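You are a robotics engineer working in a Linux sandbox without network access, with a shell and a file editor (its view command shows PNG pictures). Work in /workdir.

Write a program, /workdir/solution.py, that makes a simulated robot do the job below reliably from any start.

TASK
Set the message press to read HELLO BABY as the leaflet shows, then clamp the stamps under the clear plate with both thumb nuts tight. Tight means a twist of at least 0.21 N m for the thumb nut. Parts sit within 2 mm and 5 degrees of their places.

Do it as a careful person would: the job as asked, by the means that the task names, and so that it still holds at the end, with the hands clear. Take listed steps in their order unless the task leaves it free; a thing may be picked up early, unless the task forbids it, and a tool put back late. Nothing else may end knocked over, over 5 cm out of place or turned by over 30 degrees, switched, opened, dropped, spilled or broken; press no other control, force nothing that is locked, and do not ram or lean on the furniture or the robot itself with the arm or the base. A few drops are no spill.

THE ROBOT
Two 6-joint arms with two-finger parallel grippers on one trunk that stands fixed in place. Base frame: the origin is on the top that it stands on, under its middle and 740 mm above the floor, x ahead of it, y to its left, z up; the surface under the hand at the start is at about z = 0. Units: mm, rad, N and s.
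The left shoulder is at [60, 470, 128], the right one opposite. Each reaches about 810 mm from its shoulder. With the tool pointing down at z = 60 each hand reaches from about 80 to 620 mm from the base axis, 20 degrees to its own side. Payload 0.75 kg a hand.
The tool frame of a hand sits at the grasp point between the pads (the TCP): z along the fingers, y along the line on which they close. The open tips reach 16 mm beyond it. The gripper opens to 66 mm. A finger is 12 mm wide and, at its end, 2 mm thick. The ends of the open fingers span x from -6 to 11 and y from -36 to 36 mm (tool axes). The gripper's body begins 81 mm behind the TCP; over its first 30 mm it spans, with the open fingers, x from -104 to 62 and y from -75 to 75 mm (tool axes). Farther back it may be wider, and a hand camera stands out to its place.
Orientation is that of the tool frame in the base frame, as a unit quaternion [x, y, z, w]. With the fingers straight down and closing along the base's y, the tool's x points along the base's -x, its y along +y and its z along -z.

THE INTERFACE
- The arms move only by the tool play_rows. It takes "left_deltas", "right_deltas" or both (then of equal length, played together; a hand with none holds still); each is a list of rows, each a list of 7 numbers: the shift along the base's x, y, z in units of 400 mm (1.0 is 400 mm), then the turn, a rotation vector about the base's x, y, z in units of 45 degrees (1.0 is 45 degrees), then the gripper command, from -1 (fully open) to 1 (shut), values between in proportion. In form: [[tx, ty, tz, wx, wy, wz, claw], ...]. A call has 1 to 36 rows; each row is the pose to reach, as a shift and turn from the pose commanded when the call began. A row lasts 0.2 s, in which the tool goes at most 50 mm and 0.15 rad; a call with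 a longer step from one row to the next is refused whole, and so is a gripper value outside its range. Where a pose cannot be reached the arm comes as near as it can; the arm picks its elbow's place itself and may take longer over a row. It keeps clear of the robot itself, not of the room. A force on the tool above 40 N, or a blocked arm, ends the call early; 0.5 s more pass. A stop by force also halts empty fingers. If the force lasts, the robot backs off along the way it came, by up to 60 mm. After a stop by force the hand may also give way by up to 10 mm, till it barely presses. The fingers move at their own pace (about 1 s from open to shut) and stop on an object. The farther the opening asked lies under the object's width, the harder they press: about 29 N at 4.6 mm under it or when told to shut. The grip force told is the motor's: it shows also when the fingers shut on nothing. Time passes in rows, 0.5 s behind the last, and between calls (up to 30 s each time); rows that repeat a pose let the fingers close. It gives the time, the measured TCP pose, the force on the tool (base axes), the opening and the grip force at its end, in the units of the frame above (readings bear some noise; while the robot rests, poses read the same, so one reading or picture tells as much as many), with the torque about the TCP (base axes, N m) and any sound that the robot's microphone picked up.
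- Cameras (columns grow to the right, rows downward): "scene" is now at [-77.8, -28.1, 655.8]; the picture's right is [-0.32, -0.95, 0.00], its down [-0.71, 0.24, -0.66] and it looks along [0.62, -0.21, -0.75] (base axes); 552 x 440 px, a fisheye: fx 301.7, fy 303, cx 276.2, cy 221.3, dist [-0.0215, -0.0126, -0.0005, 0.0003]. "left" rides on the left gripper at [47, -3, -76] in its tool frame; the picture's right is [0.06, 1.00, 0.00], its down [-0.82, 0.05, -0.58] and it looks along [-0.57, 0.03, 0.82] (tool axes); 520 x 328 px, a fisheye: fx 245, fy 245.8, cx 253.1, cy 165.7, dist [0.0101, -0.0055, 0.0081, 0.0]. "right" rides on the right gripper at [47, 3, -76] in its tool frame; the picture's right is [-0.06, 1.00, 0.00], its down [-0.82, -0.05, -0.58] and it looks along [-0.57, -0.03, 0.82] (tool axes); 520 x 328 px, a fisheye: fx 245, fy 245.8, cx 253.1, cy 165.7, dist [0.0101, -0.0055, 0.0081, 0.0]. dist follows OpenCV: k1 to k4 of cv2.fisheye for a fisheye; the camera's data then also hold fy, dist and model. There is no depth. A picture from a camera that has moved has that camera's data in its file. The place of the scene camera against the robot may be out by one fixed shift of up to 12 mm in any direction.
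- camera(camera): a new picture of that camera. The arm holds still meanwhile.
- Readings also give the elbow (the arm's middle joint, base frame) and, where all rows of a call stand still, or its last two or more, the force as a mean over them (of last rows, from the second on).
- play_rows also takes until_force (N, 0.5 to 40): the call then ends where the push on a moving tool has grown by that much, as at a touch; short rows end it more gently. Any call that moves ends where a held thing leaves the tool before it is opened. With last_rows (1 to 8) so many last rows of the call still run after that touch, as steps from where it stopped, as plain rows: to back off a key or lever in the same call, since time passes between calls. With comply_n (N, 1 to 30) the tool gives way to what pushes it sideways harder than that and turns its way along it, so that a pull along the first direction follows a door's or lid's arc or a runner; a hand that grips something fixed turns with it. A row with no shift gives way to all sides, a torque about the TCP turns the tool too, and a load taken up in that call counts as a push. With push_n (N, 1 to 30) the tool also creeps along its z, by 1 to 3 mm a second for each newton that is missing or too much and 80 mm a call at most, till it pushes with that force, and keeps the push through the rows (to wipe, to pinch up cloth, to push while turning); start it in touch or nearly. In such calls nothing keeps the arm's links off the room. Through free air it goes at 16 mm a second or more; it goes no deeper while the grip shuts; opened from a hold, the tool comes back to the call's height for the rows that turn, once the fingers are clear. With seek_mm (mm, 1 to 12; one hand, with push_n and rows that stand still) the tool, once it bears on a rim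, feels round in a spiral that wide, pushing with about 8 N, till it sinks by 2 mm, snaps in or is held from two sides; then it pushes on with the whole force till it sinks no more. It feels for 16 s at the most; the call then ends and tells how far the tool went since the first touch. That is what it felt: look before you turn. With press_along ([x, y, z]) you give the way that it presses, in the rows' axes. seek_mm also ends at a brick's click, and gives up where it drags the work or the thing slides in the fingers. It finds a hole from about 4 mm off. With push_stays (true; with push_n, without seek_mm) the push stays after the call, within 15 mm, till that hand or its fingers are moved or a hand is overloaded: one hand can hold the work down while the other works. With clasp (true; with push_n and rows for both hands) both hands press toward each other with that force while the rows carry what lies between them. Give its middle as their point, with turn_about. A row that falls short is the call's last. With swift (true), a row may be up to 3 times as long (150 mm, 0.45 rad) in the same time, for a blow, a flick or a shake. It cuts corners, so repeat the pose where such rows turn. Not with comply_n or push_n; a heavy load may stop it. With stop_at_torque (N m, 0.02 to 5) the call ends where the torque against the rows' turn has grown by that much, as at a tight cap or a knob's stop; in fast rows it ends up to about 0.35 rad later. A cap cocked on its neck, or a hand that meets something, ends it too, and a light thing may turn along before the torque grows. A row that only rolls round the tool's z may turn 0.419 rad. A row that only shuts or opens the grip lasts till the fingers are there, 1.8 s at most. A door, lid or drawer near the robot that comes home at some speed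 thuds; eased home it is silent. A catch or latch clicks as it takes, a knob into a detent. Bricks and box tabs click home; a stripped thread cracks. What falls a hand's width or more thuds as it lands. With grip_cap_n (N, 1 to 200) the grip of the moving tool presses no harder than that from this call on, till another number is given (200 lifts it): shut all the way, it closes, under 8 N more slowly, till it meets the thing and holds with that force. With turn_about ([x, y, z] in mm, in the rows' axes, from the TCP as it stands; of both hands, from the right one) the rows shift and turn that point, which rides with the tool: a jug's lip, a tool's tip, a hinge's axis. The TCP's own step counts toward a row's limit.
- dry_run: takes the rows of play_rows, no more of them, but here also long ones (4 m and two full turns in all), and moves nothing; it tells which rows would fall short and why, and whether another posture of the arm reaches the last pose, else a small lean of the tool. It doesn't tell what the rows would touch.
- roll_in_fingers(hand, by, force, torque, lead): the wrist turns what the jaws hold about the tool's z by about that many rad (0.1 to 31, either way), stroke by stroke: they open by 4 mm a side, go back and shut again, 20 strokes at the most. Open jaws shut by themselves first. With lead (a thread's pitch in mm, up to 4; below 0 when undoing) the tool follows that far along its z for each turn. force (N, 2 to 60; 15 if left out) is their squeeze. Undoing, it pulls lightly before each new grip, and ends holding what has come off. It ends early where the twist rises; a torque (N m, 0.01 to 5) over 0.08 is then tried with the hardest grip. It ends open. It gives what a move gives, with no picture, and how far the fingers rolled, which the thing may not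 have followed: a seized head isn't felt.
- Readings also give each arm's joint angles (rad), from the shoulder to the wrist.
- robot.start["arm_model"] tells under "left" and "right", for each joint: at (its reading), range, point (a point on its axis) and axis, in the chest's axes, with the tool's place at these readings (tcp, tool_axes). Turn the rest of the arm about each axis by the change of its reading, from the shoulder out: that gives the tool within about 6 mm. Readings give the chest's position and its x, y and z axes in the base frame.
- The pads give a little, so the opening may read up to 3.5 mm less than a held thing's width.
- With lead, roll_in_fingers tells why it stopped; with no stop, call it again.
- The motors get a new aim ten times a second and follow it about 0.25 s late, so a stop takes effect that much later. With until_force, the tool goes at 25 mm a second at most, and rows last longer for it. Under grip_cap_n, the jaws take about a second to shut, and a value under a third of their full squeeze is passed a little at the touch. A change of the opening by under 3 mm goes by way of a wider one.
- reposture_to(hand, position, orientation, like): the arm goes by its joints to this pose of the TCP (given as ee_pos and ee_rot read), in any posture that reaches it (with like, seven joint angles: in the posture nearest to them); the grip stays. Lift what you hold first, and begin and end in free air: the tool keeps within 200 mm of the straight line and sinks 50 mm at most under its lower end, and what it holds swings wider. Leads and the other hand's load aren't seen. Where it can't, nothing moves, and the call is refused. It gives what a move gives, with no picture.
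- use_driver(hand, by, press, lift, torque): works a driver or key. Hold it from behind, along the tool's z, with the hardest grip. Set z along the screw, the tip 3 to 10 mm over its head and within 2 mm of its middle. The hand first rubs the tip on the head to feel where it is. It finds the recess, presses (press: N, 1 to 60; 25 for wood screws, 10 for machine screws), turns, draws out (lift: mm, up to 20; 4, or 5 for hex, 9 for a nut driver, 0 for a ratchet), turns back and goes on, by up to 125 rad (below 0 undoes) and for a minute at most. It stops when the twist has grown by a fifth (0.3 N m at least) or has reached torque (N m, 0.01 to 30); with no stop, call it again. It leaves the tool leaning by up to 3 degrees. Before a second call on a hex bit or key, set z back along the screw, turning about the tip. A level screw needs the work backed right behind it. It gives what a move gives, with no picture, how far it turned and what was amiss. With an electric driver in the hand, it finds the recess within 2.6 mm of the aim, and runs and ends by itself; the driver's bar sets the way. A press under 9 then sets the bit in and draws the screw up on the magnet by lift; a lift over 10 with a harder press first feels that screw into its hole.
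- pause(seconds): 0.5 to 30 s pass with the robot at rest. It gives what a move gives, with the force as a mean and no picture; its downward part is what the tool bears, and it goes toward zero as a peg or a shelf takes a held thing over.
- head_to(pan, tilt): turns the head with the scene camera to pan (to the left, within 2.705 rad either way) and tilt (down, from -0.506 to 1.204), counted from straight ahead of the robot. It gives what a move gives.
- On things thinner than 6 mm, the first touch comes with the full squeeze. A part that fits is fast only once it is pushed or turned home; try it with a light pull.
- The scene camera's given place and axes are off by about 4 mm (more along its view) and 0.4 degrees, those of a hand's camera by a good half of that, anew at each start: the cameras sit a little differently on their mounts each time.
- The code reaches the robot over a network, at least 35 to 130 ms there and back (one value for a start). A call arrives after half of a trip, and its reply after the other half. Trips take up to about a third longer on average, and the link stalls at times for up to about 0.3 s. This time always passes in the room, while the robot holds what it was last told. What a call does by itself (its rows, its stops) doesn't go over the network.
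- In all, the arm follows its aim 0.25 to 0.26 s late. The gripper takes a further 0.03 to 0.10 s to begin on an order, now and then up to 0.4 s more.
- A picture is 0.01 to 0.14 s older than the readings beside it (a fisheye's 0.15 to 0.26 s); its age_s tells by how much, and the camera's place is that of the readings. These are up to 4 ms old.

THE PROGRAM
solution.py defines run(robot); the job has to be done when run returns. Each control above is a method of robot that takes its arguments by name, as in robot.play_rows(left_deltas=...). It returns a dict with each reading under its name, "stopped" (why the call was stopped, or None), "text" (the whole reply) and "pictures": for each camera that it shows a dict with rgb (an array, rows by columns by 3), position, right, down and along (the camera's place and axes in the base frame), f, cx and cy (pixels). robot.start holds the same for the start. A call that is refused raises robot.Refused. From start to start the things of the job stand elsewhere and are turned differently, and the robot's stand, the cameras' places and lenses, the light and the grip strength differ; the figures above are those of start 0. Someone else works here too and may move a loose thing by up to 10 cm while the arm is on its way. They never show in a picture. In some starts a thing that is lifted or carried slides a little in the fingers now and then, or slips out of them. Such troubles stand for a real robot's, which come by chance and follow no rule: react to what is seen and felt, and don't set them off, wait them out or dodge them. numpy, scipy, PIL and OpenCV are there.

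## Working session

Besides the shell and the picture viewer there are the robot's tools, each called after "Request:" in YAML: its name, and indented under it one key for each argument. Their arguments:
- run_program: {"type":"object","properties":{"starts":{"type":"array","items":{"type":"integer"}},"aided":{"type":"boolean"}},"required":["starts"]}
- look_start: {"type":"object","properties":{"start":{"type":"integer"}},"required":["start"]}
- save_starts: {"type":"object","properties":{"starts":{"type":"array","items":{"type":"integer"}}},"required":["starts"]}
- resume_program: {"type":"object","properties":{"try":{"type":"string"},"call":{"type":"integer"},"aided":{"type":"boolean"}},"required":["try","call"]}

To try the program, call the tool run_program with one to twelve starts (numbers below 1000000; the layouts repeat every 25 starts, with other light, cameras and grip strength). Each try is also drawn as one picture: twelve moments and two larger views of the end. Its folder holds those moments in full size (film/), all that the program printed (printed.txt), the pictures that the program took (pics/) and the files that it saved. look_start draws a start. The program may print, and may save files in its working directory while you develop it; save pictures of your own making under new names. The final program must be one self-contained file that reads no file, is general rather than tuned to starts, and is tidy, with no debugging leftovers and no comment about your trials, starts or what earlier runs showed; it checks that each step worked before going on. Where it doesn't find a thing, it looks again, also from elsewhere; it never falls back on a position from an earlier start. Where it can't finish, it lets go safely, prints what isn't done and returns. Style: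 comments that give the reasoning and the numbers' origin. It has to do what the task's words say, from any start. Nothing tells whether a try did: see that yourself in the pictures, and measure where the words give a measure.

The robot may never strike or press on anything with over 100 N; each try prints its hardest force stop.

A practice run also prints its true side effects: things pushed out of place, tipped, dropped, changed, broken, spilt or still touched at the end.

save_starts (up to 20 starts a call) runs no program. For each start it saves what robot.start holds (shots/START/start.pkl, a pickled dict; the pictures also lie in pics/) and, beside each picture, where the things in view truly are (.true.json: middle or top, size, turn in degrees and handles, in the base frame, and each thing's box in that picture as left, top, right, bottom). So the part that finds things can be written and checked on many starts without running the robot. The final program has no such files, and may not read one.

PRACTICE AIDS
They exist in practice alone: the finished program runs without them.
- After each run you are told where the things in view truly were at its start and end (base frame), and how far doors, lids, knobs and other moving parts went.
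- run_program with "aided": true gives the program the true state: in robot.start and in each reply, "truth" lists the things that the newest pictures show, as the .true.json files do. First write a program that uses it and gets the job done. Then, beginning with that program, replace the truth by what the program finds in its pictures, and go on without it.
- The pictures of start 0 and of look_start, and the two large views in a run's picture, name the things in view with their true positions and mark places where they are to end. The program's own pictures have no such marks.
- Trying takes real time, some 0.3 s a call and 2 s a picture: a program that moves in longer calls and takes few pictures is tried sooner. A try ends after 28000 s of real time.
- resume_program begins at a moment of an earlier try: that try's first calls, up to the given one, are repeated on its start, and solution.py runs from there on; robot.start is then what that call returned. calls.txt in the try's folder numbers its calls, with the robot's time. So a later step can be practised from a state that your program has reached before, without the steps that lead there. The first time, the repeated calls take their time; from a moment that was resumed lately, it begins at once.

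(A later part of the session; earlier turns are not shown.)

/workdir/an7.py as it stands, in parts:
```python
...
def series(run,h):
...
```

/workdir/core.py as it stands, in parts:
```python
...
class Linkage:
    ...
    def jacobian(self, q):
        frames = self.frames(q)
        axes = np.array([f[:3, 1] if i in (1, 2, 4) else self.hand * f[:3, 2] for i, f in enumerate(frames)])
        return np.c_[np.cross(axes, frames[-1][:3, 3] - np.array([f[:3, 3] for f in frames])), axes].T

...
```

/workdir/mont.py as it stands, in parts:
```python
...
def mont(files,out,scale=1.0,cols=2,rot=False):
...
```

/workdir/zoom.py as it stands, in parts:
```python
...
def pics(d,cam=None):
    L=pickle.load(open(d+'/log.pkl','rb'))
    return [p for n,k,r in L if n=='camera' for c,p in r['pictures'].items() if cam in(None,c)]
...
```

```bash
cd /workdir; cat solution.py; cat dev.py mont.py zoom.py
```

```text
import os; os.environ['OMP_NUM_THREADS']=os.environ['OPENBLAS_NUM_THREADS']='1'
import sys; sys.path.insert(0,'/workdir')
from exp import *
M=[1,1,1,1e3,1e3,1e3]
def swing(arm,T,**k): arm.follow([arm.q+(arm.joints_for(T)-arm.q)*s for s in np.linspace(0,1,20)],**k)
def best_turn(arm,fs,turns):
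    return min(turns,key=lambda k:max(abs((arm.joints_for(f(k)) if arm.joints_for(f(k)) is not None else np.full(6,9))[5]) for f in fs))
def fitpress(arm,v,Pr,oth=()):
    g=inverse(v.pose)@Pr;f=v.fit(PL(g),g,spread(2,.008),others=oth);return v.pose@f.pose,f
def insert(arm,t,letter,press,slot,trials):
    P=tpose(t,11)
    turn=best_turn(arm,[lambda k:grasp(P,9,k),lambda k:grasp(press,9,k)],(0,180))
    G=grasp(P,9,turn);swing(arm,raised(G,110));arm.go(raised(G,25),opening=44)
    v=arm.look();f=find_stamp(v,P,letter);print('stamp',f.quality,f.count,to_twist(inverse(P)@v.pose@f.pose));P=v.pose@f.pose
    G=grasp(P,8,turn);arm.go(G);arm.grip(0);arm.go(raised(G,60))
    H0=H=inverse(G)@P
    def inhand(v):
        f=v.fit(stamp_lines(letter),inverse(arm.mount)@H0,spread((.7,2,2),(.04,.015,.015)),own=[HEAD]);return arm.mount@f.pose
    H=inhand(arm.look());print('inhand',to_twist(inverse(H0)@H)*M)
    seat=lambda Pr:Pr@flat(*POCKETS[slot],SEAT)
    swing(arm,raised(seat(press)@inverse(H),70));Pr=press
    def measure(tag):
        v=arm.look();H=inhand(v);Pr,f=fitpress(arm,v,press,moved(inverse(arm.mount)@H,[HEAD]))
        e=to_twist(inverse(seat(Pr))@arm.pose@H);print('  ',tag,round(f.quality,2),e*M,to_twist(inverse(H0)@H)[:3]);return H,Pr,e
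    arm.go(raised(seat(Pr)@inverse(H),20));H,Pr,e=measure('high')
    rs=np.random.default_rng(slot)
    for k in range(trials):
        miss=pose((*(rs.uniform(-1.3,1.3,2)*(k<trials-1)),0));T=seat(Pr)@miss@inverse(H)
        arm.go(raised(T,9));H,Pr,e=measure('hover %s'%miss[:2,3]);T=seat(Pr)@miss@inverse(H)
        arm.go(raised(T,2.5),touching=True);z=arm.pose_at(arm.reading())[2,3]-T[2,3]
        _,_,e=measure('down z %.1f F %s'%(z,arm.reply[arm.name+'_ft_force']))
        if e[2]>4.3:
            a=np.arange(1,25)*math.pi/4
            arm.play([arm.joints_for(pose((r*math.cos(x),r*math.sin(x),2.5))@T) for x,r in zip(a,a/a[-1]*2.5)]+[arm.joints_for(raised(T,2.5))],touching=True)
            z=arm.pose_at(arm.reading())[2,3]-T[2,3];_,_,e=measure('spiral z %.1f F %s'%(z,arm.reply[arm.name+'_ft_force']))
        if k<trials-1: arm.go(raised(T,10),touching=True)
    arm.go(raised(T,0),touching=True);measure('seat');arm.grip(33);arm.go(raised(arm.pose,40));arm.look();arm.go(raised(arm.pose,70))
def fit_thing(v,P,model,H,test,prior):
    g=inverse(v.pose)@P;l=np.log(v.rgb+8);m=test(l)&~v.covered
    n,lab,st,ce=cv2.connectedComponentsWithStats(m.astype(np.uint8));a=apply(g,(0,0,H-5));u=v.project(a)
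    i=np.argmin([np.hypot(*(c-u))+(1e3 if s[4]<200 else 0) for c,s in zip(ce,st)]);r=v.rays(ce[i])
    g=pose(r*np.linalg.norm(a)-a)@g;f=v.fit(model(inverse(g)[:3,3]),g,prior,(10,4,2,2));print('thing',f.quality,to_twist(inverse(P)@v.pose@f.pose)*M);return v.pose@f.pose
def plate(arm,t,press):
    P=flat(*t['centre'][:2],0,np.radians(t['yaw']+90));gr=lambda P,k:P@tool((0,0,23),k)@pose(-TIPS)
    k0,k1=min([(a,b) for a in(0,180) for b in(0,180)],key=lambda k:max(abs(arm.joints_for(gr(P,k[0]))[5]) if arm.joints_for(gr(P,k[0])) is not None else 9,abs(arm.joints_for(gr(press,k[1]))[5]) if arm.joints_for(gr(press,k[1])) is not None else 9))
    swing(arm,raised(gr(P,k0),100));arm.go(raised(gr(P,k0),30),opening=46)
    P=fit_thing(arm.look(),P,plate_lines,35,lambda l:l[...,1]-l[...,0]>.08,spread(3,(.015,.015,.04)))
    G=gr(P,k0);arm.go(G);arm.grip(0);show(arm,'knob');arm.look();arm.go(raised(G,20),pace=.3);arm.look();arm.go(raised(G,80));arm.look()
    H=inverse(G)@P;seat=lambda Pr:Pr@flat(0,0,33,(k1-k0)*DEG)
    swing(arm,raised(seat(press)@inverse(H),60),pace=.6);Pr=press
    for h in(35,20,18):
        arm.go(raised(seat(Pr)@inverse(H),h));v=arm.look();g=inverse(arm.mount)@H
        f=v.fit(plate_lines(inverse(g)[:3,3]),g,spread(1,.02));H=arm.mount@f.pose;Pr,f2=fitpress(arm,v,press,moved(f.pose,[KNOB]))
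        print(h,f.quality,to_twist(inverse(g)@f.pose)*M,f2.quality,to_twist(inverse(seat(Pr))@arm.pose@H)*M)
    for h in(12,5,-1):
        T=raised(seat(Pr)@inverse(H),h);arm.go(T,touching=True);show(arm,'plate %d %.1f'%(h,arm.pose_at(arm.reading())[2,3]-T[2,3]));arm.look()
    arm.grip(42);arm.go(raised(arm.pose,40));arm.look();arm.go(raised(arm.pose,70));arm.look()
def nut(arm,t,press,stud):
    P=flat(*t['centre'][:2],0,np.radians(t['yaw']));gr=lambda P,k:P@tool((0,0,6),k)@pose(-TIPS)
    k0=best_turn(arm,[lambda k:gr(P,k)],range(0,360,45))
    swing(arm,raised(gr(P,k0),100));arm.go(raised(gr(P,k0),30),opening=46)
    P=fit_thing(arm.look(),P,nut_lines,15,lambda l:l[...,0]-l[...,1]>.4,spread(3,(.015,.015,.08)))
    G=gr(P,k0);arm.go(G);arm.grip(0);show(arm,'nut');arm.go(raised(G,100));H=inverse(G)@P
    def inhand(v):
        g=inverse(arm.mount)@H;f=v.fit(nut_lines(inverse(g)[:3,3]),g,spread(1.5,(.04,.04,.1)));print(' inhand',f.quality,to_twist(inverse(g)@f.pose)*M);return arm.mount@f.pose
    H=inhand(arm.look())
    top=lambda Pr:Pr@flat(*STUDS[stud],49)@tool((0,0,0),90)@pose(axes=H[:3,:3])@inverse(H)
    swing(arm,raised(top(press),60));Pr=press
    for h in(25,6):
        arm.go(raised(top(Pr),h));v=arm.look();H=inhand(v);Pr,f=fitpress(arm,v,press,moved(inverse(arm.mount)@H,[NUT]));print(h,f.quality,to_twist(inverse(press)@Pr)*M,apply(inverse(Pr)@arm.pose@H,(0,0,0)))
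    for h in(0,-3,-6):
        T=raised(top(Pr),h);arm.go(T,touching=True);show(arm,'nut %d %.1f'%(h,arm.pose_at(arm.reading())[2,3]-T[2,3]));arm.look()
    for i in range(4):
        r=arm.robot.roll_in_fingers(hand=arm.name,by=(7,31,31,31)[i],force=15,torque=.3,lead=1.0);arm.reply=r;arm.lose_track()
        print('\n'.join(l for l in r['text'].split('\n') if not l.startswith(('left','chest','head'))));show(arm,'roll');arm.look()
        if 'twist' in r['text'] and i>0 and 'rose' in r['text']: break
    arm.go(raised(arm.pose,50));arm.look()
def run(robot):
    R=Log(robot)
    try:
        A={h:Arm(R,h) for h in('left','right')};P0=tpose(truth(robot,'press frame')[0],28)
        A['left'].go(tool((330,380,200),20));arm=A['right'];press=calibrate(arm,P0)
        insert(arm,truth(robot,'letter h')[0],'H',press,2,7)
        arm.go(tool((330,-380,200),-20));arm=A['left'];press2=calibrate(arm,P0)
        insert(arm,[t for t in truth(robot,'letter b') if t['centre'][1]>0][0],'B',press2,5,7)
        plate(arm,truth(robot,'clamp plate')[0],press2);swing(arm,tool((330,380,200),20))
        nut(A['right'],max(truth(robot,'thumb nut'),key=lambda t:t['centre'][0]),press,1)
    finally: R.save()
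"""dev helpers: logging proxy"""
import time, pickle, numpy as np
class Log:
    def __init__(s,robot): s._r=robot; s.start=robot.start; s.Refused=robot.Refused; s.log=[('start',{},robot.start)]; s.tag=None
    def __getattr__(s,n):
        f=getattr(s._r,n)
        def g(**k):
            t=time.time(); r=f(**k); s.log.append((n,dict(k,tag=s.tag,wall=(t,time.time())),r)); return r
        return g
    def save(s): pickle.dump(s.log,open('log.pkl','wb'))
import sys,cv2,numpy as np
def mont(files,out,scale=1.0,cols=2,rot=False):
    ims=[]
    for f in files:
        im=cv2.imread(f) if isinstance(f,str) else f
        if rot: im=im[::-1,::-1]
        im=cv2.resize(im,None,fx=scale,fy=scale,interpolation=cv2.INTER_CUBIC)
        if isinstance(f,str): cv2.putText(im,f.split('/')[-1][:-4],(3,14),0,0.5,(0,255,255),1)
        ims.append(im)
    H=max(i.shape[0] for i in ims);W=max(i.shape[1] for i in ims)
    rows=(len(ims)+cols-1)//cols
    M=np.zeros((rows*H,cols*W,3),np.uint8)
    for k,i in enumerate(ims): M[k//cols*H:k//cols*H+i.shape[0],k%cols*W:k%cols*W+i.shape[1]]=i
    cv2.imwrite(out,M)
if __name__=='__main__':
    mont(sys.argv[5:],sys.argv[1],float(sys.argv[2]),int(sys.argv[3]),sys.argv[4]=='r')
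import pickle,cv2,numpy as np
def pics(d,cam=None):
    L=pickle.load(open(d+'/log.pkl','rb'))
    return [p for n,k,r in L if n=='camera' for c,p in r['pictures'].items() if cam in(None,c)]
def zoom(rgb,box=None,s=3,grid=True):
    x0,y0,x1,y1=box or (0,0,rgb.shape[1],rgb.shape[0])
    im=cv2.resize(np.ascontiguousarray(rgb[y0:y1,x0:x1,::-1]),None,fx=s,fy=s,interpolation=cv2.INTER_CUBIC)
    if grid:
        for x in range((x0+19)//20*20,x1,20): X=int((x-x0+.5)*s); cv2.line(im,(X,0),(X,8),(0,255,255)); cv2.putText(im,str(x),(X-10,20),0,0.35,(0,255,255))
        for y in range((y0+19)//20*20,y1,20): Y=int((y-y0+.5)*s); cv2.line(im,(0,Y),(8,Y),(0,255,255)); cv2.putText(im,str(y),(10,Y+4),0,0.35,(0,255,255))
    return im
```

View /workdir/start0/pics/000_scene.png

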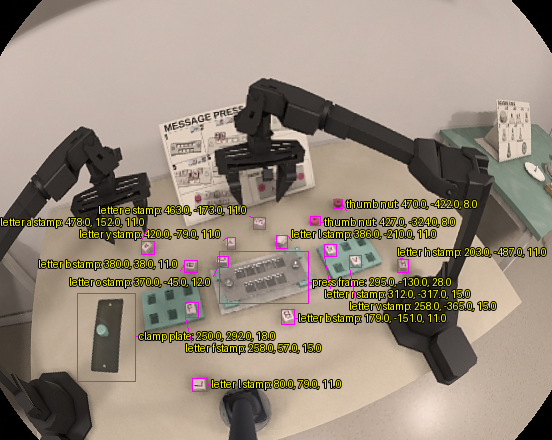

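```bash
cd /workdir; ls runs; cat runs/008_start3/printed.txt | cut -c1-200 | head -120; cat an7.py
```

```text
002_start1
004_start0
005_start4
005_start6
006_start3
007_start7
008_start28
008_start3
mount 0.98393968238493 [ 45.79   4.26 -75.13]
0 0.88 398 [  7.76  -0.13  -5.96 -21.92 -51.22  36.82] [-21.44 -10.81  10.22  53.39   1.01  15.06   3.82  -3.25 -15.    -3.28] [245.78  21.54] [4.24 9.9  8.47 3.03 3.03 4.  ]
1 0.85 438 [ 0.98 -0.76 -0.24 -4.78 -5.43  1.73] [-19.69  -6.6    2.82  55.19   2.51  19.16   3.45  -3.25 -15.    -0.06] [245.7   23.04] [ 4.24 10.69  8.49  3.11  3.03  3.99]
2 0.9 383 [ 0.34  0.2   0.59 -6.19 -9.05  3.36] [-19.84  -6.36   4.14  58.95   1.81  21.84   2.8   -3.38 -15.02   0.95] [244.78  23.39] [ 4.24 10.7   8.5   3.11  3.03  3.99]
3 0.91 367 [-0.43  0.03  0.29  4.49 -0.49  0.31] [-19.32  -5.68   3.74  58.77   3.03  22.87   2.61  -3.57 -15.09   1.63] [244.39  23.2 ] [ 4.34 10.7   8.5   3.12  3.03  4.17]
4 0.91 339 [ 0.21 -0.56  0.01 -2.07 -1.66  0.28] [-18.22  -3.98   1.01  59.17   3.75  25.17   2.52  -3.57 -15.     1.11] [244.04  23.78] [ 4.53 10.7   8.5   3.16  3.03  4.33]
stamp 0.8365403434749223 81 [ 2.11  3.88 -3.14 -0.01  0.   -0.01]
inhand [  0.26   0.1    2.76 -26.64  -3.15   3.78]
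   high 0.83 [ 0.78  1.25 22.43 30.51  4.72 -3.23] [0.42 0.13 2.9 ]
   hover [-0.62 -0.52] 0.8 [ 0.31 -3.01  8.5  -0.85  3.59 -3.54] [0.3  0.09 3.63]
   down z 4.5 F [-1.5, -7.0, 0.7] 0.79 [ 0.98  1.26  4.38 11.63 -2.01 -7.79] [0.13 0.02 3.88]
   spiral z 2.9 F [3.0, 7.6, -1.5] 0.74 [ 0.27  1.1   2.42 -1.44 -8.38  5.43] [0.47 0.31 3.2 ]
   hover [ 0.82 -1.06] 0.8 [ 0.27 -0.69  3.86 -8.89  3.97  4.21] [0.38 0.05 3.41]
   down z 2.3 F [5.2, 14.0, -2.3] 0.79 [ 1.57 -1.    4.81  6.82 -3.55  0.53] [ 0.1  -0.2   4.06]
   spiral z 1.4 F [1.0, 0.9, -3.5] 0.77 [ 2.   -2.99  4.84 -2.56 -6.81 -2.91] [ 0.1  -0.22  4.02]
   hover [0.26 0.59] 0.82 [ 2.18 -0.2  13.34  4.03 -0.07  0.17] [ 0.16 -0.14  3.53]
   down z 4.5 F [0.3, -0.7, 1.9] 0.78 [ 0.69  2.55  4.35  6.78 -4.87 -2.86] [ 0.13 -0.15  3.8 ]
   spiral z 1.3 F [0.4, -1.1, -3.7] 0.75 [  0.31   1.81   0.59  23.22 -14.77  -0.16] [0.51 0.96 2.78]
   hover [-0.81 -1.16] 0.76 [-0.08  0.96  6.46  3.29 -4.63 -0.35] [0.35 0.13 3.28]
   down z 2.5 F [2.9, 7.0, -1.7] 0.78 [-2.99 -0.76  4.33 -1.   -3.02  3.07] [0.34 0.17 3.24]
   spiral z 4.6 F [2.5, 3.0, -1.7] 0.78 [-2.09 -1.68  6.74  4.13 -5.89  2.3 ] [0.35 0.17 3.49]
   hover [-0.59  0.41] 0.8 [-1.78 -0.52 11.61 -3.04  3.88 -3.14] [0.36 0.05 3.23]
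   down z 5.7 F [-0.1, 1.0, 2.9] 0.78 [-0.29  2.76  4.28  4.16 -0.39  5.67] [0.36 0.11 3.19]
   hover [ 0.16 -0.91] 0.76 [-0.02  0.52  7.91  3.13  0.09  4.51] [0.32 0.04 3.4 ]
   down z 2.9 F [2.0, 6.7, 5.7] 0.78 [ 0.01 -1.17  3.36  0.1  -3.11  0.87] [0.43 0.27 3.17]
   hover [-0.  0.] 0.78 [ 0.02 -1.41  8.63  1.94 -4.62 -5.82] [0.37 0.18 3.49]
   down z 4.6 F [-6.4, -12.3, -1.3] 0.77 [-0.87  1.26  4.87  8.17  1.56  5.91] [0.37 0.23 3.36]
   spiral z 5.2 F [5.8, 11.0, 0.3] 0.77 [ 0.56  0.55  5.89  7.68  0.73 -3.8 ] [0.2  0.21 3.61]
   seat 0.77 [ 0.37  1.63  3.62 10.58 -7.6  -2.44] [0.5  0.43 3.15]
mount 0.9097746473722499 [ 48.21  -2.54 -76.36]
0 0.72 403 [ 1.44  5.76 -3.89 32.7  -4.45 12.3 ] [ -3.73  -7.23   3.1   16.28 -15.11 -20.88   3.9   -3.17 -15.    -3.04] [245.2   18.42] [4.24 9.36 8.6  2.98 3.04 3.9 ]
1 0.76 449 [ 1.59  0.23  0.08 -3.56 -9.89 -0.14] [ -5.91  -2.28  -4.47  19.32  -8.78 -25.42   3.9   -3.17 -15.01   0.59] [246.05  18.28] [4.25 9.64 8.17 2.96 3.02 4.07]
2 0.77 388 [0.49 0.17 0.8  2.71 0.29 2.61] [ -4.47  -3.52  -0.11  20.01 -12.04 -23.6    2.95  -3.45 -15.09   1.36] [245.32  18.21] [4.25 9.65 8.19 2.97 3.02 4.07]
3 0.8 370 [ 0.63 -0.61  0.36 -1.38 -0.06  1.45] [ -2.89  -5.91   4.86  18.62 -14.16 -21.83   2.83  -3.92 -15.51   1.36] [244.89  18.69] [4.26 9.65 8.19 2.89 3.02 4.13]
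4 0.74 345 [-0.39  0.24 -0.31  0.93 -0.35 -0.94] [ -3.08  -4.3    1.29  18.95 -12.95 -21.95   3.49  -3.78 -15.3    0.59] [245.07  18.11] [4.24 9.65 8.19 2.85 3.02 4.1 ]
stamp 0.9248569386565098 83 [ 1.07  2.59 -1.72  0.01  0.    0.01]
inhand [  0.13  -0.16  -0.37  13.47 -10.84   8.39]
   high 0.71 [  0.2   -0.64  18.44 -30.74   2.42   3.98] [ 0.13 -0.38 -0.74]
   hover [0.79 0.8 ] 0.67 [ 1.59  0.86 11.   -8.23  2.67 -2.04] [-0.05 -0.4  -0.81]
   down z 1.0 F [0.3, 1.3, 2.5] 0.65 [-0.12  1.7  -0.22 11.42  0.16 -4.06] [ 0.03  0.01 -1.11]
   hover [ 0.04 -0.56] 0.68 [ 1.16 -1.9   7.61  7.29  2.46  3.58] [-0.07 -0.13 -1.05]
   down z 4.9 F [3.2, -7.1, 0.8] 0.66 [-0.2  -1.21  3.85 -4.    0.43 -3.22] [-0.12 -0.14 -1.12]
   hover [-1.16 -0.3 ] 0.69 [-2.08  0.68  7.14 -4.6  -0.42 -5.09] [-0.13 -0.09 -1.36]
   down z 3.9 F [-3.6, 6.8, 0.2] 0.67 [-2.05 -1.    3.89 -0.64  3.47 -2.92] [-0.22  0.02 -1.49]
   hover [-0.24 -1.18] 0.66 [-0.28 -1.99 11.36  4.57 -5.94 -0.15] [ 0.04 -0.16 -0.87]
   down z 4.4 F [-1.0, -0.9, 6.4] 0.65 [-0.86 -0.54  3.96 -8.74  0.44  3.11] [-0.01 -0.35 -0.96]
   hover [-1.17  1.3 ] 0.69 [-2.46  2.09  7.53 -4.63  5.99 -0.24] [-0.06 -0.19 -1.26]
   down z 4.6 F [0.1, 3.2, 1.4] 0.64 [  0.25  -0.17   5.24 -10.65   2.19   5.42] [-0.1  -0.36 -0.93]
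   spiral z 3.0 F [4.1, -8.4, -1.4] 0.64 [  0.49   0.82   3.91 -12.46   0.09   3.99] [-0.06 -0.6  -0.86]
   hover [ 0.4  -0.69] 0.68 [ 0.55 -0.12 10.42 -0.2  -0.73  1.7 ] [-0.02 -0.39 -0.79]
   down z 3.8 F [2.1, -2.7, 7.9] 0.67 [ 0.46 -1.16  3.64  4.57  3.39 -1.49] [-0.12 -0.03 -1.31]
   hover [-0.  0.] 0.66 [-0.23 -0.35  8.17 10.88  4.58 -4.07] [-0.08  0.01 -1.04]
   down z 4.0 F [2.8, -7.8, -1.1] 0.66 [  0.08  -1.32   4.52 -11.42   1.07   4.92] [-0.11 -0.25 -1.02]
   spiral z 3.0 F [2.6, -7.4, -0.9] 0.64 [  1.73  -0.81   4.1  -16.63  -4.44   4.55] [-0.01 -0.39 -0.74]
   seat 0.66 [  1.64  -0.83   3.84 -18.62  -3.86   3.19] [-0.05 -0.4  -0.81]
thing 0.8716313928772457 [0.79 2.48 0.8  4.63 9.85 6.83]
knob [454.31 360.82  41.31] F [-0.93, 1.4, 3.51] M [-0.24, -0.17, -0.05] w 26.8 32.8 t 211.3 None []
35 0.4671299931027038 [ 0.18  0.69 -0.76 24.87 -0.11  2.75] 0.7554887830162186 [-0.06  1.07 34.79 27.41  0.78  5.39]
20 0.5382267653544013 [  0.19   0.23  -0.2   14.18 -13.46  -1.82] 0.7775291822835096 [  1.12   0.14  19.35  16.47 -11.2   -4.83]
18 0.572348026187063 [-0.04  0.12 -0.79  6.83 -6.51 -0.04] 0.7866497772550165 [ 0.58  0.16 17.94  5.71 -9.83 -3.5 ]
plate 12 -0.4 [248.72  17.68  85.72] F [-0.7, 1.0, 0.7] M [-0.11, 0.01, -0.12] w 26.8 32.9 t 226.3 None []
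plate 5 -0.0 [248.72  17.68  78.72] F [0.6, -0.4, 1.6] M [0.03, 0.11, -0.06] w 26.8 32.6 t 227.7 None []
plate -1 3.3 [248.72  17.68  72.72] F [-0.4, 2.5, 5.4] M [-0.28, 0.11, -0.1] w 26.8 33.2 t 229.1 None []
thing 0.9452483154807627 [-2.17  1.87  3.3   0.39 -3.21  0.96]
nut [ 310.25 -295.28   28.86] F [-5.27, -1.39, 18.38] M [-0.03, 0.25, -0.01] w 0.1 23.7 t 247.3 None []
 inhand 0.09865954380845049 [ -1.13  -0.28  -0.31   4.41 -14.54 -14.26]
 inhand 0.11957602416466298 [-0.13  0.69 -0.03 -6.92  0.82 20.52]
25 0.7402074189072688 [-0.49 -1.02 -1.51 -6.3   1.08 -0.56] [  0.8  -82.95  75.99]
 inhand 0.1525460781388331 [ 0.98  0.78  0.37 -5.85  9.3   7.22]
6 0.6851187013079321 [-0.29 -1.32 -1.35 -5.95  0.25 -0.23] [ -0.06 -82.24  55.49]
nut 0 0.1 [244.59 -58.46  70.68] F [0.5, 1.2, 2.7] M [-0.1, -0.04, -0.08] w 0.1 23.6 t 257.4 None []
nut -3 -0.4 [244.59 -58.46  67.68] F [0.9, 3.0, 2.4] M [-0.09, -0.07, -0.08] w 0.1 23.8 t 258.8 None []
nut -6 0.2 [244.59 -58.46  64.68] F [-0.2, 1.6, 5.2] M [-0.11, 0.01, -0.09] w 0.1 23.5 t 260.2 None []
t: 262.5
right_ee_pos: [247.0, -58.2, 63.1]
right_ee_rot: [0.729, -0.684, 0.027, -0.011]
right_ft_force: [0.5, 3.1, 2.7]
right_mean force: [0.53, 3.28, 4.22]
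right_moment: [-0.04, 0.03, -0.11]
right_grip_width: 0.1
right_finger_force: 23.3
right_joint angles: [1.169, 0.414, 0.0, 1.553, -0.063, 1.175, -0.44]
right_elbow: [128.3, -313.1, 377.2]
fingers rolled: 0.0
strokes: 0
stopped: the jaws are shut, and hold nothing
roll [244.45 -58.58  65.3 ] F [0.53, 3.28, 4.22] M [-0.04, 0.03, -0.11] w 0.1 23.3 t 262.5 the jaws are shut, and hold nothing []
t: 264.8
right_ee_pos: [247.0, -58.3, 63.1]
right_ee_rot: [0.729, -0.684, 0.027, -0.011]
right_ft_force: [0.7, 3.5, 3.2]
right_mean force: [0.51, 3.41, 3.24]
right_moment: [-0.04, -0.01, -0.05]
right_grip_width: 0.1
right_finger_force: 23.8
right_joint angles: [1.169, 0.414, 0.0, 1.553, -0.063, 1.173, -0.44]
right_elbow: [128.3, -313.1, 377.2]
fingers rolled: 0.0
strokes: 0
stopped: the jaws are shut, and hold nothing
roll [244.62 -58.22  65.3 ] F [0.51, 3.41, 3.24] M [-0.04, -0.01, -0.05] w 0.1 23.8 t 264.8 the jaws are shut, and hold nothing []
t: 267.1
right_ee_pos: [247.0, -58.3, 63.1]
right_ee_rot: [0.729, -0.684, 0.027, -0.011]
right_ft_force: [0.8, 2.4, 2.7]
right_mean force: [0.46, 3.15, 3.27]
right_moment: [-0.07, 0.0, -0.07]
right_grip_width: 0.1
right_finger_force: 23.6
right_joint angles: [1.169, 0.414, 0.0, 1.555, -0.063, 1.173, -0.44]
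right_elbow: [128.3, -313.1, 377.2]
fingers rolled: 0.0
strokes: 0
stopped: the jaws are shut, and hold nothing
roll [244.36 -58.79  64.74] F [0.46, 3.15, 3.27] M [-0.07, 0.0, -0.07] w 0.1 23.6 t 267.1 the jaws are shut, and hold nothing []
t: 269.4
right_ee_pos: [247.0, -58.3, 63.1]
right_ee_rot: [0.729, -0.684, 0.027, -0.011]
right_ft_force: [-0.1, 3.1, 3.4]
right_mean force: [0.42, 2.96, 3.17]
from core import *; import pickle,sys
np.set_printoptions(linewidth=220,suppress=True,precision=1)
def series(run,h):
    L=pickle.load(open(run+'/log.pkl','rb'));st=L[0][2];K=Linkage(st['arm_model'][h],np.array([0,0,128.]))
    cmd=pose(np.array(st[h+'_ee_pos'])+(2,0,8),rot((0,np.pi,0)));rows=[]
    for i,(n,k,r) in enumerate(L[1:]):
        if n=='roll_in_fingers': break
        if n=='play_rows' and h+'_deltas' in k:
            cs=[pose(cmd[:3,3]+np.array(d[:3])*400,rot(np.array(d[3:6])*np.pi/4)@cmd[:3,:3]) for d in k[h+'_deltas']];cmd=cs[-1]
            rows.append(dict(i=i+1,q=np.array(r[h+'_joint angles'])[JOINTS],qc=K.backward(cmd),cs=[K.backward(c) for c in cs],F=r[h+'_ft_force'],W=np.r_[r.get(h+'_mean force',r[h+'_ft_force']),np.array(r[h+'_moment'])*1e3],t=r['t']))
        if n=='camera' and h in r['pictures']: rows[-1]['cam']=View(r['pictures'][h]).pose
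    X=from_twist(np.mean([to_twist(inverse(K.forward(d['q']))@d['cam']) for d in rows if 'cam' in d],0))
    for d in rows: d['qq']=K.backward(d['cam']@inverse(X)) if 'cam' in d else d['q']
    return K,rows
if __name__=='__main__':
    K,rows=series('runs/008_start28','right');p=rows[0]
    for d in rows[:38]:
        print(d['i'],len(d['cs']),'dcmd',(d['qc']-p['qc'])*1e3,'dq',(d['qq']-p['qq'])*1e3,'lead',(d['qc']-d['qq'])*1e3,d['F']);p=d
```

```bash
cd /workdir; export OMP_NUM_THREADS=1; python an7.py | cut -c1-200; grep -n "" runs/008_start28/calls.txt | sed -n '1,12p' | cut -c1-200
```

```text
2 7 dcmd [0. 0. 0. 0. 0. 0.] dq [0. 0. 0. 0. 0. 0.] lead [  2.1  -1.6 -21.4   4.9  -2.3  11.5] [-4.9, -12.5, -3.1]
4 18 dcmd [  136.4    39.2   -18.7  -359.6    20.9 -1500.6] dq [  134.9    63.3   -24.6  -351.     15.7 -1486.5] lead [  3.6 -25.7 -15.5  -3.6   2.8  -2.7] [5.3, 14.9, 1.2]
6 15 dcmd [   51.1  -144.2   234.1  -113.9  -248.7 -1157.3] dq [   54.8  -149.1   236.1  -117.7  -247.8 -1158.7] lead [ -0.1 -20.8 -17.4   0.2   2.   -1.2] [4.1, 13.4, 1.3]
8 29 dcmd [-141.    50.6   16.8  342.8  -25.8 2808.5] dq [-134.9   56.7    4.3  340.2  -18.8 2793.1] lead [ -6.2 -26.9  -4.9   2.8  -5.1  14.2] [5.7, 12.7, 0.3]
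10 15 dcmd [   76.8  -167.7   252.6  -198.2  -312.  -1123.8] dq [   67.6  -166.9   251.5  -193.1  -309.3 -1111.7] lead [  3.  -27.6  -3.8  -2.3  -7.7   2.1] [4.0, 9.2, -0.7]
12 18 dcmd [ -437.4   141.6  -333.6    32.8   382.1 -2032. ] dq [ -424.9   117.4  -311.4    29.1   369.5 -2026.9] lead [ -9.5  -3.5 -25.9   1.4   4.9  -3. ] [-5.9, -4.2, -1.4]
13 7 dcmd [  -1.9   58.2  205.2  -10.  -258.9   -3.3] dq [  -2.7   47.2  205.9   -9.5 -264.7   -6.7] lead [ -8.7   7.5 -26.6   0.8  10.7   0.4] [0.4, 0.3, 2.6]
15 5 dcmd [ 15.1  39.   28.4   6.9 -65.6  12.1] dq [  4.7  49.8   5.1   4.5 -47.3   4.7] lead [ 1.7 -3.3 -3.3  3.3 -7.6  7.8] [0.8, 0.9, 3.4]
16 2 dcmd [0. 0. 0. 0. 0. 0.] dq [ 0.  0.  3.  0. -4.  0.] lead [ 1.7 -3.3 -6.3  3.3 -3.6  7.8] [2.7, 1.3, 3.7]
17 6 dcmd [  1.4 -86.5 -98.9  -0.4 157.7   0. ] dq [  1.2 -68.  -69.3  -0.9 149.2   0.8] lead [  1.9 -21.8 -35.9   3.8   4.9   7. ] [-0.9, -0.4, -3.6]
19 13 dcmd [ 395.7  134.3 -294.3    3.3  162.7 1464.3] dq [ 394.8  114.  -305.7    5.9  168.8 1456.2] lead [  2.8  -1.5 -24.5   1.3  -1.1  15.1] [-2.6, -6.6, 0.0]
20 6 dcmd [   0.3   26.7  142.7    3.5 -161.     4.7] dq [   1.7   29.4  124.1    0.4 -160.1   10.8] lead [ 1.4 -4.2 -5.9  4.4 -2.   9.1] [0.5, 1.2, 3.3]
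22 4 dcmd [  4.5   2.3  34.  -15.3 -33.8  -9.1] dq [  3.1   3.9  28.7  -6.8 -24.6  -3.4] lead [  2.7  -5.8  -0.6  -4.1 -11.2   3.4] [1.8, 1.7, 2.2]
24 3 dcmd [-12.3  20.  -29.9   9.7  11.8  -2.4] dq [ 0.5 11.  -0.5  0.1 -4.9  0.1] lead [-10.1   3.1 -30.    5.5   5.5   0.9] [-4.3, -9.4, 1.3]
26 3 dcmd [ -0.  -28.8 -12.2   0.1  19.5   0. ] dq [ -2.3   2.7 -16.2   3.3  20.6  -3.4] lead [ -7.7 -28.4 -26.    2.3   4.4   4.4] [1.4, 6.6, -3.2]
27 2 dcmd [-2.8 23.  18.2 -0.1 -7.2 -2.8] dq [ -2.3  -2.5  16.7   0.4 -16.1  -3.4] lead [ -8.3  -2.9 -24.5   1.7  13.3   4.9] [1.5, 7.0, 3.9]
29 2 dcmd [  0.1   6.4 -23.4  -6.6   6.1  11. ] dq [ -0.1   7.3 -22.2  -3.3  18.7   6.5] lead [ -8.1  -3.8 -25.8  -1.7   0.8   9.4] [-4.6, -11.7, -0.9]
31 26 dcmd [ 10.1 -22.1  15.4   0.   -3.5  -0.1] dq [-0.7  3.   0.1 -0.8 -1.1 -2.9] lead [  2.7 -28.8 -10.5  -0.8  -1.6  12.2] [5.4, 13.9, -1.0]
33 3 dcmd [  0.   -6.4 -28.8   0.   23.4  -0. ] dq [  0.1  -4.7 -15.6  -0.4  24.5  -0.2] lead [  2.6 -30.5 -23.6  -0.4  -2.8  12.4] [-0.1, -0.3, -3.9]
34 2 dcmd [ 2.2 28.2 -8.2 -0.1  1.9  2.2] dq [  0.8   7.1 -15.1   0.3   3.4   1.6] lead [  3.9  -9.4 -16.8  -0.8  -4.2  13. ] [-4.7, -12.4, -1.5]
36 4 dcmd [  4.1 -32.4  73.5  -2.3 -68.9   4.4] dq [  4.8 -13.5  63.3  -2.3 -72.    6.7] lead [  3.2 -28.3  -6.6  -0.8  -1.2  10.7] [6.2, 13.7, -0.4]
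38 3 dcmd [  0.   -7.  -29.1   0.   24.1  -0. ] dq [  1.4  -0.6 -22.2  -1.   33.6  -0.3] lead [  1.9 -34.7 -13.5   0.2 -10.6  10.9] [-0.2, -1.2, -3.6]
39 2 dcmd [  0.6  -7.4  33.4  -0.  -13.8   0.6] dq [  1.7 -10.1  25.3  -1.  -18.4   4.4] lead [  0.8 -32.   -5.3   1.1  -6.1   7.2] [6.0, 12.7, -0.5]
41 3 dcmd [-11.3  22.5   6.6  -0.8 -10.3 -10.4] dq [-1.5 -1.1  9.   0.1 -7.3 -2.9] lead [-9.  -8.3 -7.8  0.2 -9.2 -0.4] [-3.0, -6.5, 0.8]
43 26 dcmd [ 10.1 -18.6  -0.2   0.    0.    7.5] dq [ 0.1 -3.3  3.8  1.7 -5.9 -2.8] lead [  1.  -23.6 -11.8  -1.5  -3.3  10. ] [2.3, 4.2, -1.2]
45 3 dcmd [  0.   -6.9 -30.7   0.   25.4  -0.1] dq [ -0.2  -0.4 -15.1   1.1  17.5   0.4] lead [  1.3 -30.1 -27.4  -2.6   4.6   9.5] [1.7, 3.1, -3.7]
46 2 dcmd [ 0.8 25.6 -9.4 -0.1  2.4  0.8] dq [ 0.1 -0.7 -9.9 -1.   6.6 -0.6] lead [  1.9  -3.7 -26.9  -1.7   0.4  10.9] [-2.5, -6.6, 0.2]
48 4 dcmd [  0.4   9.4  34.3  -1.4 -34.5  -0.2] dq [  0.4   8.3  15.4  -1.6 -31.    1.5] lead [ 1.9 -2.6 -7.9 -1.5 -3.1  9.3] [0.5, 1.1, 3.4]
50 3 dcmd [ -0.  -27.1 -29.8   0.1  25.3  -0.1] dq [  1.5   0.4 -26.5  -1.4  33.4   0.1] lead [  0.4 -30.  -11.3  -0.  -11.2   9. ] [0.2, -3.5, -4.6]
51 2 dcmd [-12.4  -2.9  25.8   0.1 -11.3  -9.8] dq [ -0.2  -2.8  21.7   0.4 -20.4  -0.2] lead [-11.7 -30.1  -7.2  -0.4  -2.2  -0.5] [3.8, 12.3, -0.8]
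53 3 dcmd [ -1.2  31.1 -25.4  -3.9  16.1  10.1] dq [-3.5  4.3 -8.3 -4.2 10.4 -0.6] lead [ -9.4  -3.3 -24.2  -0.1   3.6  10.1] [-5.4, -11.5, -1.8]
55 26 dcmd [ 11.6 -19.9  17.5   0.   -5.2  -0.1] dq [-0.2 -5.7  6.9  0.8  3.3 -2.9] lead [  2.4 -17.5 -13.5  -0.9  -4.9  13. ] [3.1, 6.0, -0.2]
57 3 dcmd [  0.   -6.8 -30.4   0.1  25.   -0.2] dq [  1.9   1.2 -25.2  -0.   25.7   0.7] lead [  0.5 -25.5 -18.7  -0.8  -5.6  12.1] [-0.9, -4.4, -2.8]
58 2 dcmd [ 1.  23.8 -4.  -0.1 -0.   1. ] dq [-0.2  1.6 -4.5 -0.1  0.9  0.9] lead [  1.7  -3.3 -18.2  -0.8  -6.5  12.2] [-4.9, -11.2, -1.5]
60 4 dcmd [  1.5   6.4  49.6  -0.8 -51.1   2.8] dq [  1.6   3.8  45.2   0.3 -62.2   2.8] lead [  1.6  -0.7 -13.9  -1.8   4.6  12.2] [2.3, 5.2, 2.4]
62 2 dcmd [-0.   2.6  3.8 -0.  -6.4  0.1] dq [ 0.5  0.5  3.4 -0.5 -5.7  1.2] lead [  1.1   1.5 -13.4  -1.4   3.8  11. ] [1.8, 4.4, 5.6]
64 2 dcmd [0. 0. 0. 0. 0. 0.] dq [-1.9  1.2  0.9 -5.7 -5.   0.1] lead [  3.    0.3 -14.3   4.4   8.8  11. ] [2.1, 4.5, 5.2]
65 5 dcmd [ -0.  -54.9 -91.5   5.5 113.9  -9.1] dq [  3.9 -33.6 -67.9   6.1 116.1   0.1] lead [ -1.  -21.1 -37.9   3.8   6.6   1.7] [0.6, 1.4, -4.7]
1:1 2.7 s play_rows
2:2 4.8 s play_rows
3:3 4.8 s camera
4:4 9.4 s play_rows
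5:5 9.4 s camera
6:6 13.6 s play_rows
7:7 13.6 s camera
8:8 20.6 s play_rows
9:9 20.7 s camera
10:10 24.8 s play_rows
11:11 24.9 s camera
12:12 29.7 s play_rows
```

```bash
cd /workdir; export OMP_NUM_THREADS=1; cat > an9.py <<'E'
from an7 import *
K,rows=series('runs/008_start28','right');p=rows[0]
for d in rows[:38]:
    J=K.jacobian(d['q']);tau=J[:3].T@d['W'][:3]/1000
    print('%3d %2d'%(d['i'],len(d['cs'])),'dq',(d['qq']-p['qq'])[[0,1,2,4]]*1e3,'lead',((d['qc']-d['qq'])*1e3)[[0,1,2,4]],'tau',np.round(tau[[0,1,2,4]]*10,1),'M',d['W'][3:]);p=d
E
python an9.py | cut -c1-200
```

```text
  2  7 dq [0. 0. 0. 0.] lead [  2.1  -1.6 -21.4  -2.3] tau [-0.3 12.4 33.6 25.9] M [-90. -40. 110.]
  4 18 dq [134.9  63.3 -24.6  15.7] lead [  3.6 -25.7 -15.5   2.8] tau [  3.3  -7.  -35.1 -30.7] M [ -20.   90. -130.]
  6 15 dq [  54.8 -149.1  236.1 -247.8] lead [ -0.1 -20.8 -17.4   2. ] tau [  5.6  -6.3 -35.6 -27.9] M [ -40.   90. -110.]
  8 29 dq [-134.9   56.7    4.3  -18.8] lead [ -6.2 -26.9  -4.9  -5.1] tau [ -3.4  -6.  -35.4 -27.7] M [-60.  60. 100.]
 10 15 dq [  67.6 -166.9  251.5 -309.3] lead [  3.  -27.6  -3.8  -7.7] tau [ -1.5   1.3 -24.9 -19.4] M [  20.   80. -130.]
 12 18 dq [-424.9  117.4 -311.4  369.5] lead [ -9.5  -3.5 -25.9   4.9] tau [ 5.6  6.4 19.7 14.2] M [ -70. -130. -140.]
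 13  7 dq [  -2.7   47.2  205.9 -264.7] lead [ -8.7   7.5 -26.6  10.7] tau [ -0.3 -13.5  -8.9  -1. ] M [ -30.   90. -130.]
 15  5 dq [  4.7  49.8   5.1 -47.3] lead [ 1.7 -3.3 -3.3 -7.6] tau [  0.4 -18.4 -13.2  -2.4] M [-80.  30. 130.]
 16  2 dq [ 0.  0.  3. -4.] lead [ 1.7 -3.3 -6.3 -3.6] tau [ -4.2 -20.1 -17.1  -4.7] M [30. 50. 60.]
 17  6 dq [  1.2 -68.  -69.3 149.2] lead [  1.9 -21.8 -35.9   4.9] tau [ 1.7 18.5 12.9  1.8] M [ 20. -60. -40.]
 19 13 dq [ 394.8  114.  -305.7  168.8] lead [  2.8  -1.5 -24.5  -1.1] tau [-0.9  1.2 15.  14.2] M [-40. 120. 120.]
 20  6 dq [   1.7   29.4  124.1 -160.1] lead [ 1.4 -4.2 -5.9 -2. ] tau [  0.  -18.7 -13.2  -2.7] M [-100.   20.   70.]
 22  4 dq [  3.1   3.9  28.7 -24.6] lead [  2.7  -5.8  -0.6 -11.2] tau [ -5.4 -13.6 -12.5  -4.5] M [  0. 100. -50.]
 24  3 dq [ 0.5 11.  -0.5 -4.9] lead [-10.1   3.1 -30.    5.5] tau [ 1.9  1.9 24.1 20.6] M [-110.  -70. -110.]
 26  3 dq [ -2.3   2.7 -16.2  20.6] lead [ -7.7 -28.4 -26.    4.4] tau [  6.7  11.7  -8.4 -13.3] M [-80. -50.  50.]
 27  2 dq [ -2.3  -2.5  16.7 -16.1] lead [ -8.3  -2.9 -24.5  13.3] tau [  7.2 -26.9 -30.5 -14.1] M [-110.  -60.  -80.]
 29  2 dq [ -0.1   7.3 -22.2  18.7] lead [ -8.1  -3.8 -25.8   0.8] tau [-1.7 15.3 36.1 25.1] M [90. 30. 60.]
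 31 26 dq [-0.7  3.   0.1 -1.1] lead [  2.7 -28.8 -10.5  -1.6] tau [  2.4  -7.2 -36.9 -29.8] M [-20. 120.  90.]
 33  3 dq [  0.1  -4.7 -15.6  24.5] lead [  2.6 -30.5 -23.6  -2.8] tau [-0.1 21.2 12.2  0.6] M [-10. -90.  50.]
 34  2 dq [  0.8   7.1 -15.1   3.4] lead [  3.9  -9.4 -16.8  -4.2] tau [-2.6 18.4 38.7 26.5] M [ 20. -30. 100.]
 36  4 dq [  4.8 -13.5  63.3 -72. ] lead [  3.2 -28.3  -6.6  -1.2] tau [ -2.4 -11.1 -39.9 -29.9] M [-60.  80.  70.]
 38  3 dq [  1.4  -0.6 -22.2  33.6] lead [  1.9 -34.7 -13.5 -10.6] tau [-1.5 20.3 13.8  2.4] M [70. 40. 60.]
 39  2 dq [  1.7 -10.1  25.3 -18.4] lead [  0.8 -32.   -5.3  -6.1] tau [ -3.6  -9.  -36.5 -27.9] M [-70.  90. 100.]
 41  3 dq [-1.5 -1.1  9.  -7.3] lead [-9.  -8.3 -7.8 -9.2] tau [ 1.5  1.8 17.2 14.2] M [  60.  -90. -100.]
 43 26 dq [ 0.1 -3.3  3.8 -5.9] lead [  1.  -23.6 -11.8  -3.3] tau [-2.7  2.4 -9.4 -9.4] M [ 60.  10. 120.]
 45  3 dq [ -0.2  -0.4 -15.1  17.5] lead [  1.3 -30.1 -27.4   4.6] tau [-2.  17.   1.5 -6.9] M [-40. -60.  10.]
 46  2 dq [ 0.1 -0.7 -9.9  6.6] lead [  1.9  -3.7 -26.9   0.4] tau [-1.2  4.4 18.2 14.1] M [-80.  20.  70.]
 48  4 dq [  0.4   8.3  15.4 -31. ] lead [ 1.9 -2.6 -7.9 -3.1] tau [ -0.2 -19.3 -13.3  -2.6] M [-80. 110.  60.]
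 50  3 dq [  1.5   0.4 -26.5  33.4] lead [  0.4 -30.  -11.3 -11.2] tau [-8.2 27.3 22.1  6.6] M [ 90.  20. 100.]
 51  2 dq [ -0.2  -2.8  21.7 -20.4] lead [-11.7 -30.1  -7.2  -2.2] tau [  6.4  -6.3 -32.4 -25.6] M [100. -40. -70.]
 53  3 dq [-3.5  4.3 -8.3 10.4] lead [ -9.4  -3.3 -24.2   3.6] tau [ 2.8 20.2 39.5 25.3] M [ 90.  20. -10.]
 55 26 dq [-0.2 -5.7  6.9  3.3] lead [  2.4 -17.5 -13.5  -4.9] tau [ -2.8  -4.4 -17.5 -13.4] M [-100.   50.   90.]
 57  3 dq [  1.9   1.2 -25.2  25.7] lead [  0.5 -25.5 -18.7  -5.6] tau [-4.7 18.3 19.9  8.9] M [110.  50.  60.]
 58  2 dq [-0.2  1.6 -4.5  0.9] lead [  1.7  -3.3 -18.2  -6.5] tau [ 1.1 17.2 36.4 24.4] M [-20.  10. 110.]
 60  4 dq [  1.6   3.8  45.2 -62.2] lead [  1.6  -0.7 -13.9   4.6] tau [ -0.7 -18.  -22.7 -11.4] M [-40.  40. 120.]
 62  2 dq [ 0.5  0.5  3.4 -5.7] lead [  1.1   1.5 -13.4   3.8] tau [  0.1 -34.4 -29.7  -9.7] M [-110.  170.   90.]
 64  2 dq [-1.9  1.2  0.9 -5. ] lead [  3.    0.3 -14.3   8.8] tau [ -5.  -33.4 -31.7 -12. ] M [-50.  10. 120.]
 65  5 dq [  3.9 -33.6 -67.9 116.1] lead [ -1.  -21.1 -37.9   6.6] tau [-0.1 24.3 10.2 -2.9] M [  30. -120.    0.]
```

```bash
cd /workdir; export OMP_NUM_THREADS=1; python - <<'E'
from zoom import *; from mont import mont
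P=pics('runs/008_start28')
print(len(P))
mont([np.ascontiguousarray(p['rgb'][...,::-1]) for p in P[-18:-2:1]][:16],'v/a.png',0.75,4,True)
E
tail -60 runs/008_start28/printed.txt | cut -c1-220 | grep -v "^right_\|^t:"
```

```text
76
fingers rolled: 3.194
strokes: 5
roll [246.91 -60.58  55.57] F [-1.54, -0.56, 1.77] M [0.1, -0.03, 0.01] w 65.6 0.1 t 305.1 None []
fingers rolled: 0.052
strokes: 3
roll [248.9  -60.7   55.13] F [-2.2, -2.84, 1.27] M [0.08, -0.03, 0.08] w 65.6 0.1 t 376.1 None []
fingers rolled: 0.052
strokes: 3
roll [243.93 -55.37  56.18] F [-2.47, -3.87, 0.7] M [-0.05, 0.08, 0.05] w 65.6 0.0 t 439.2 None []
fingers rolled: 0.052
strokes: 3
roll [244.67 -53.2   56.81] F [-2.33, -0.51, 2.89] M [0.08, 0.0, -0.05] w 65.6 0.0 t 511.8 None []
Traceback (most recent call last):
  File "solution.py", line 87, in run
    nut(A['right'],max(truth(robot,'thumb nut'),key=lambda t:t['centre'][0]),press,1)
    ~~~^^^^^^^^^^^^^^^^^^^^^^^^^^^^^^^^^^^^^^^^^^^^^^^^^^^^^^^^^^^^^^^^^^^^^^^^^^^^^^
  File "solution.py", line 77, in nut
    arm.go(raised(arm.pose,50));arm.look()
    ~~~~~~^^^^^^^^^^^^^^^^^^^^^
  File "/workdir/core.py", line 550, in go
    raise Trouble(f"the {self.name} arm does not reach {np.round(p[:3, 3])}")
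core.Trouble: the right arm does not reach [245. -53. 107.]
```

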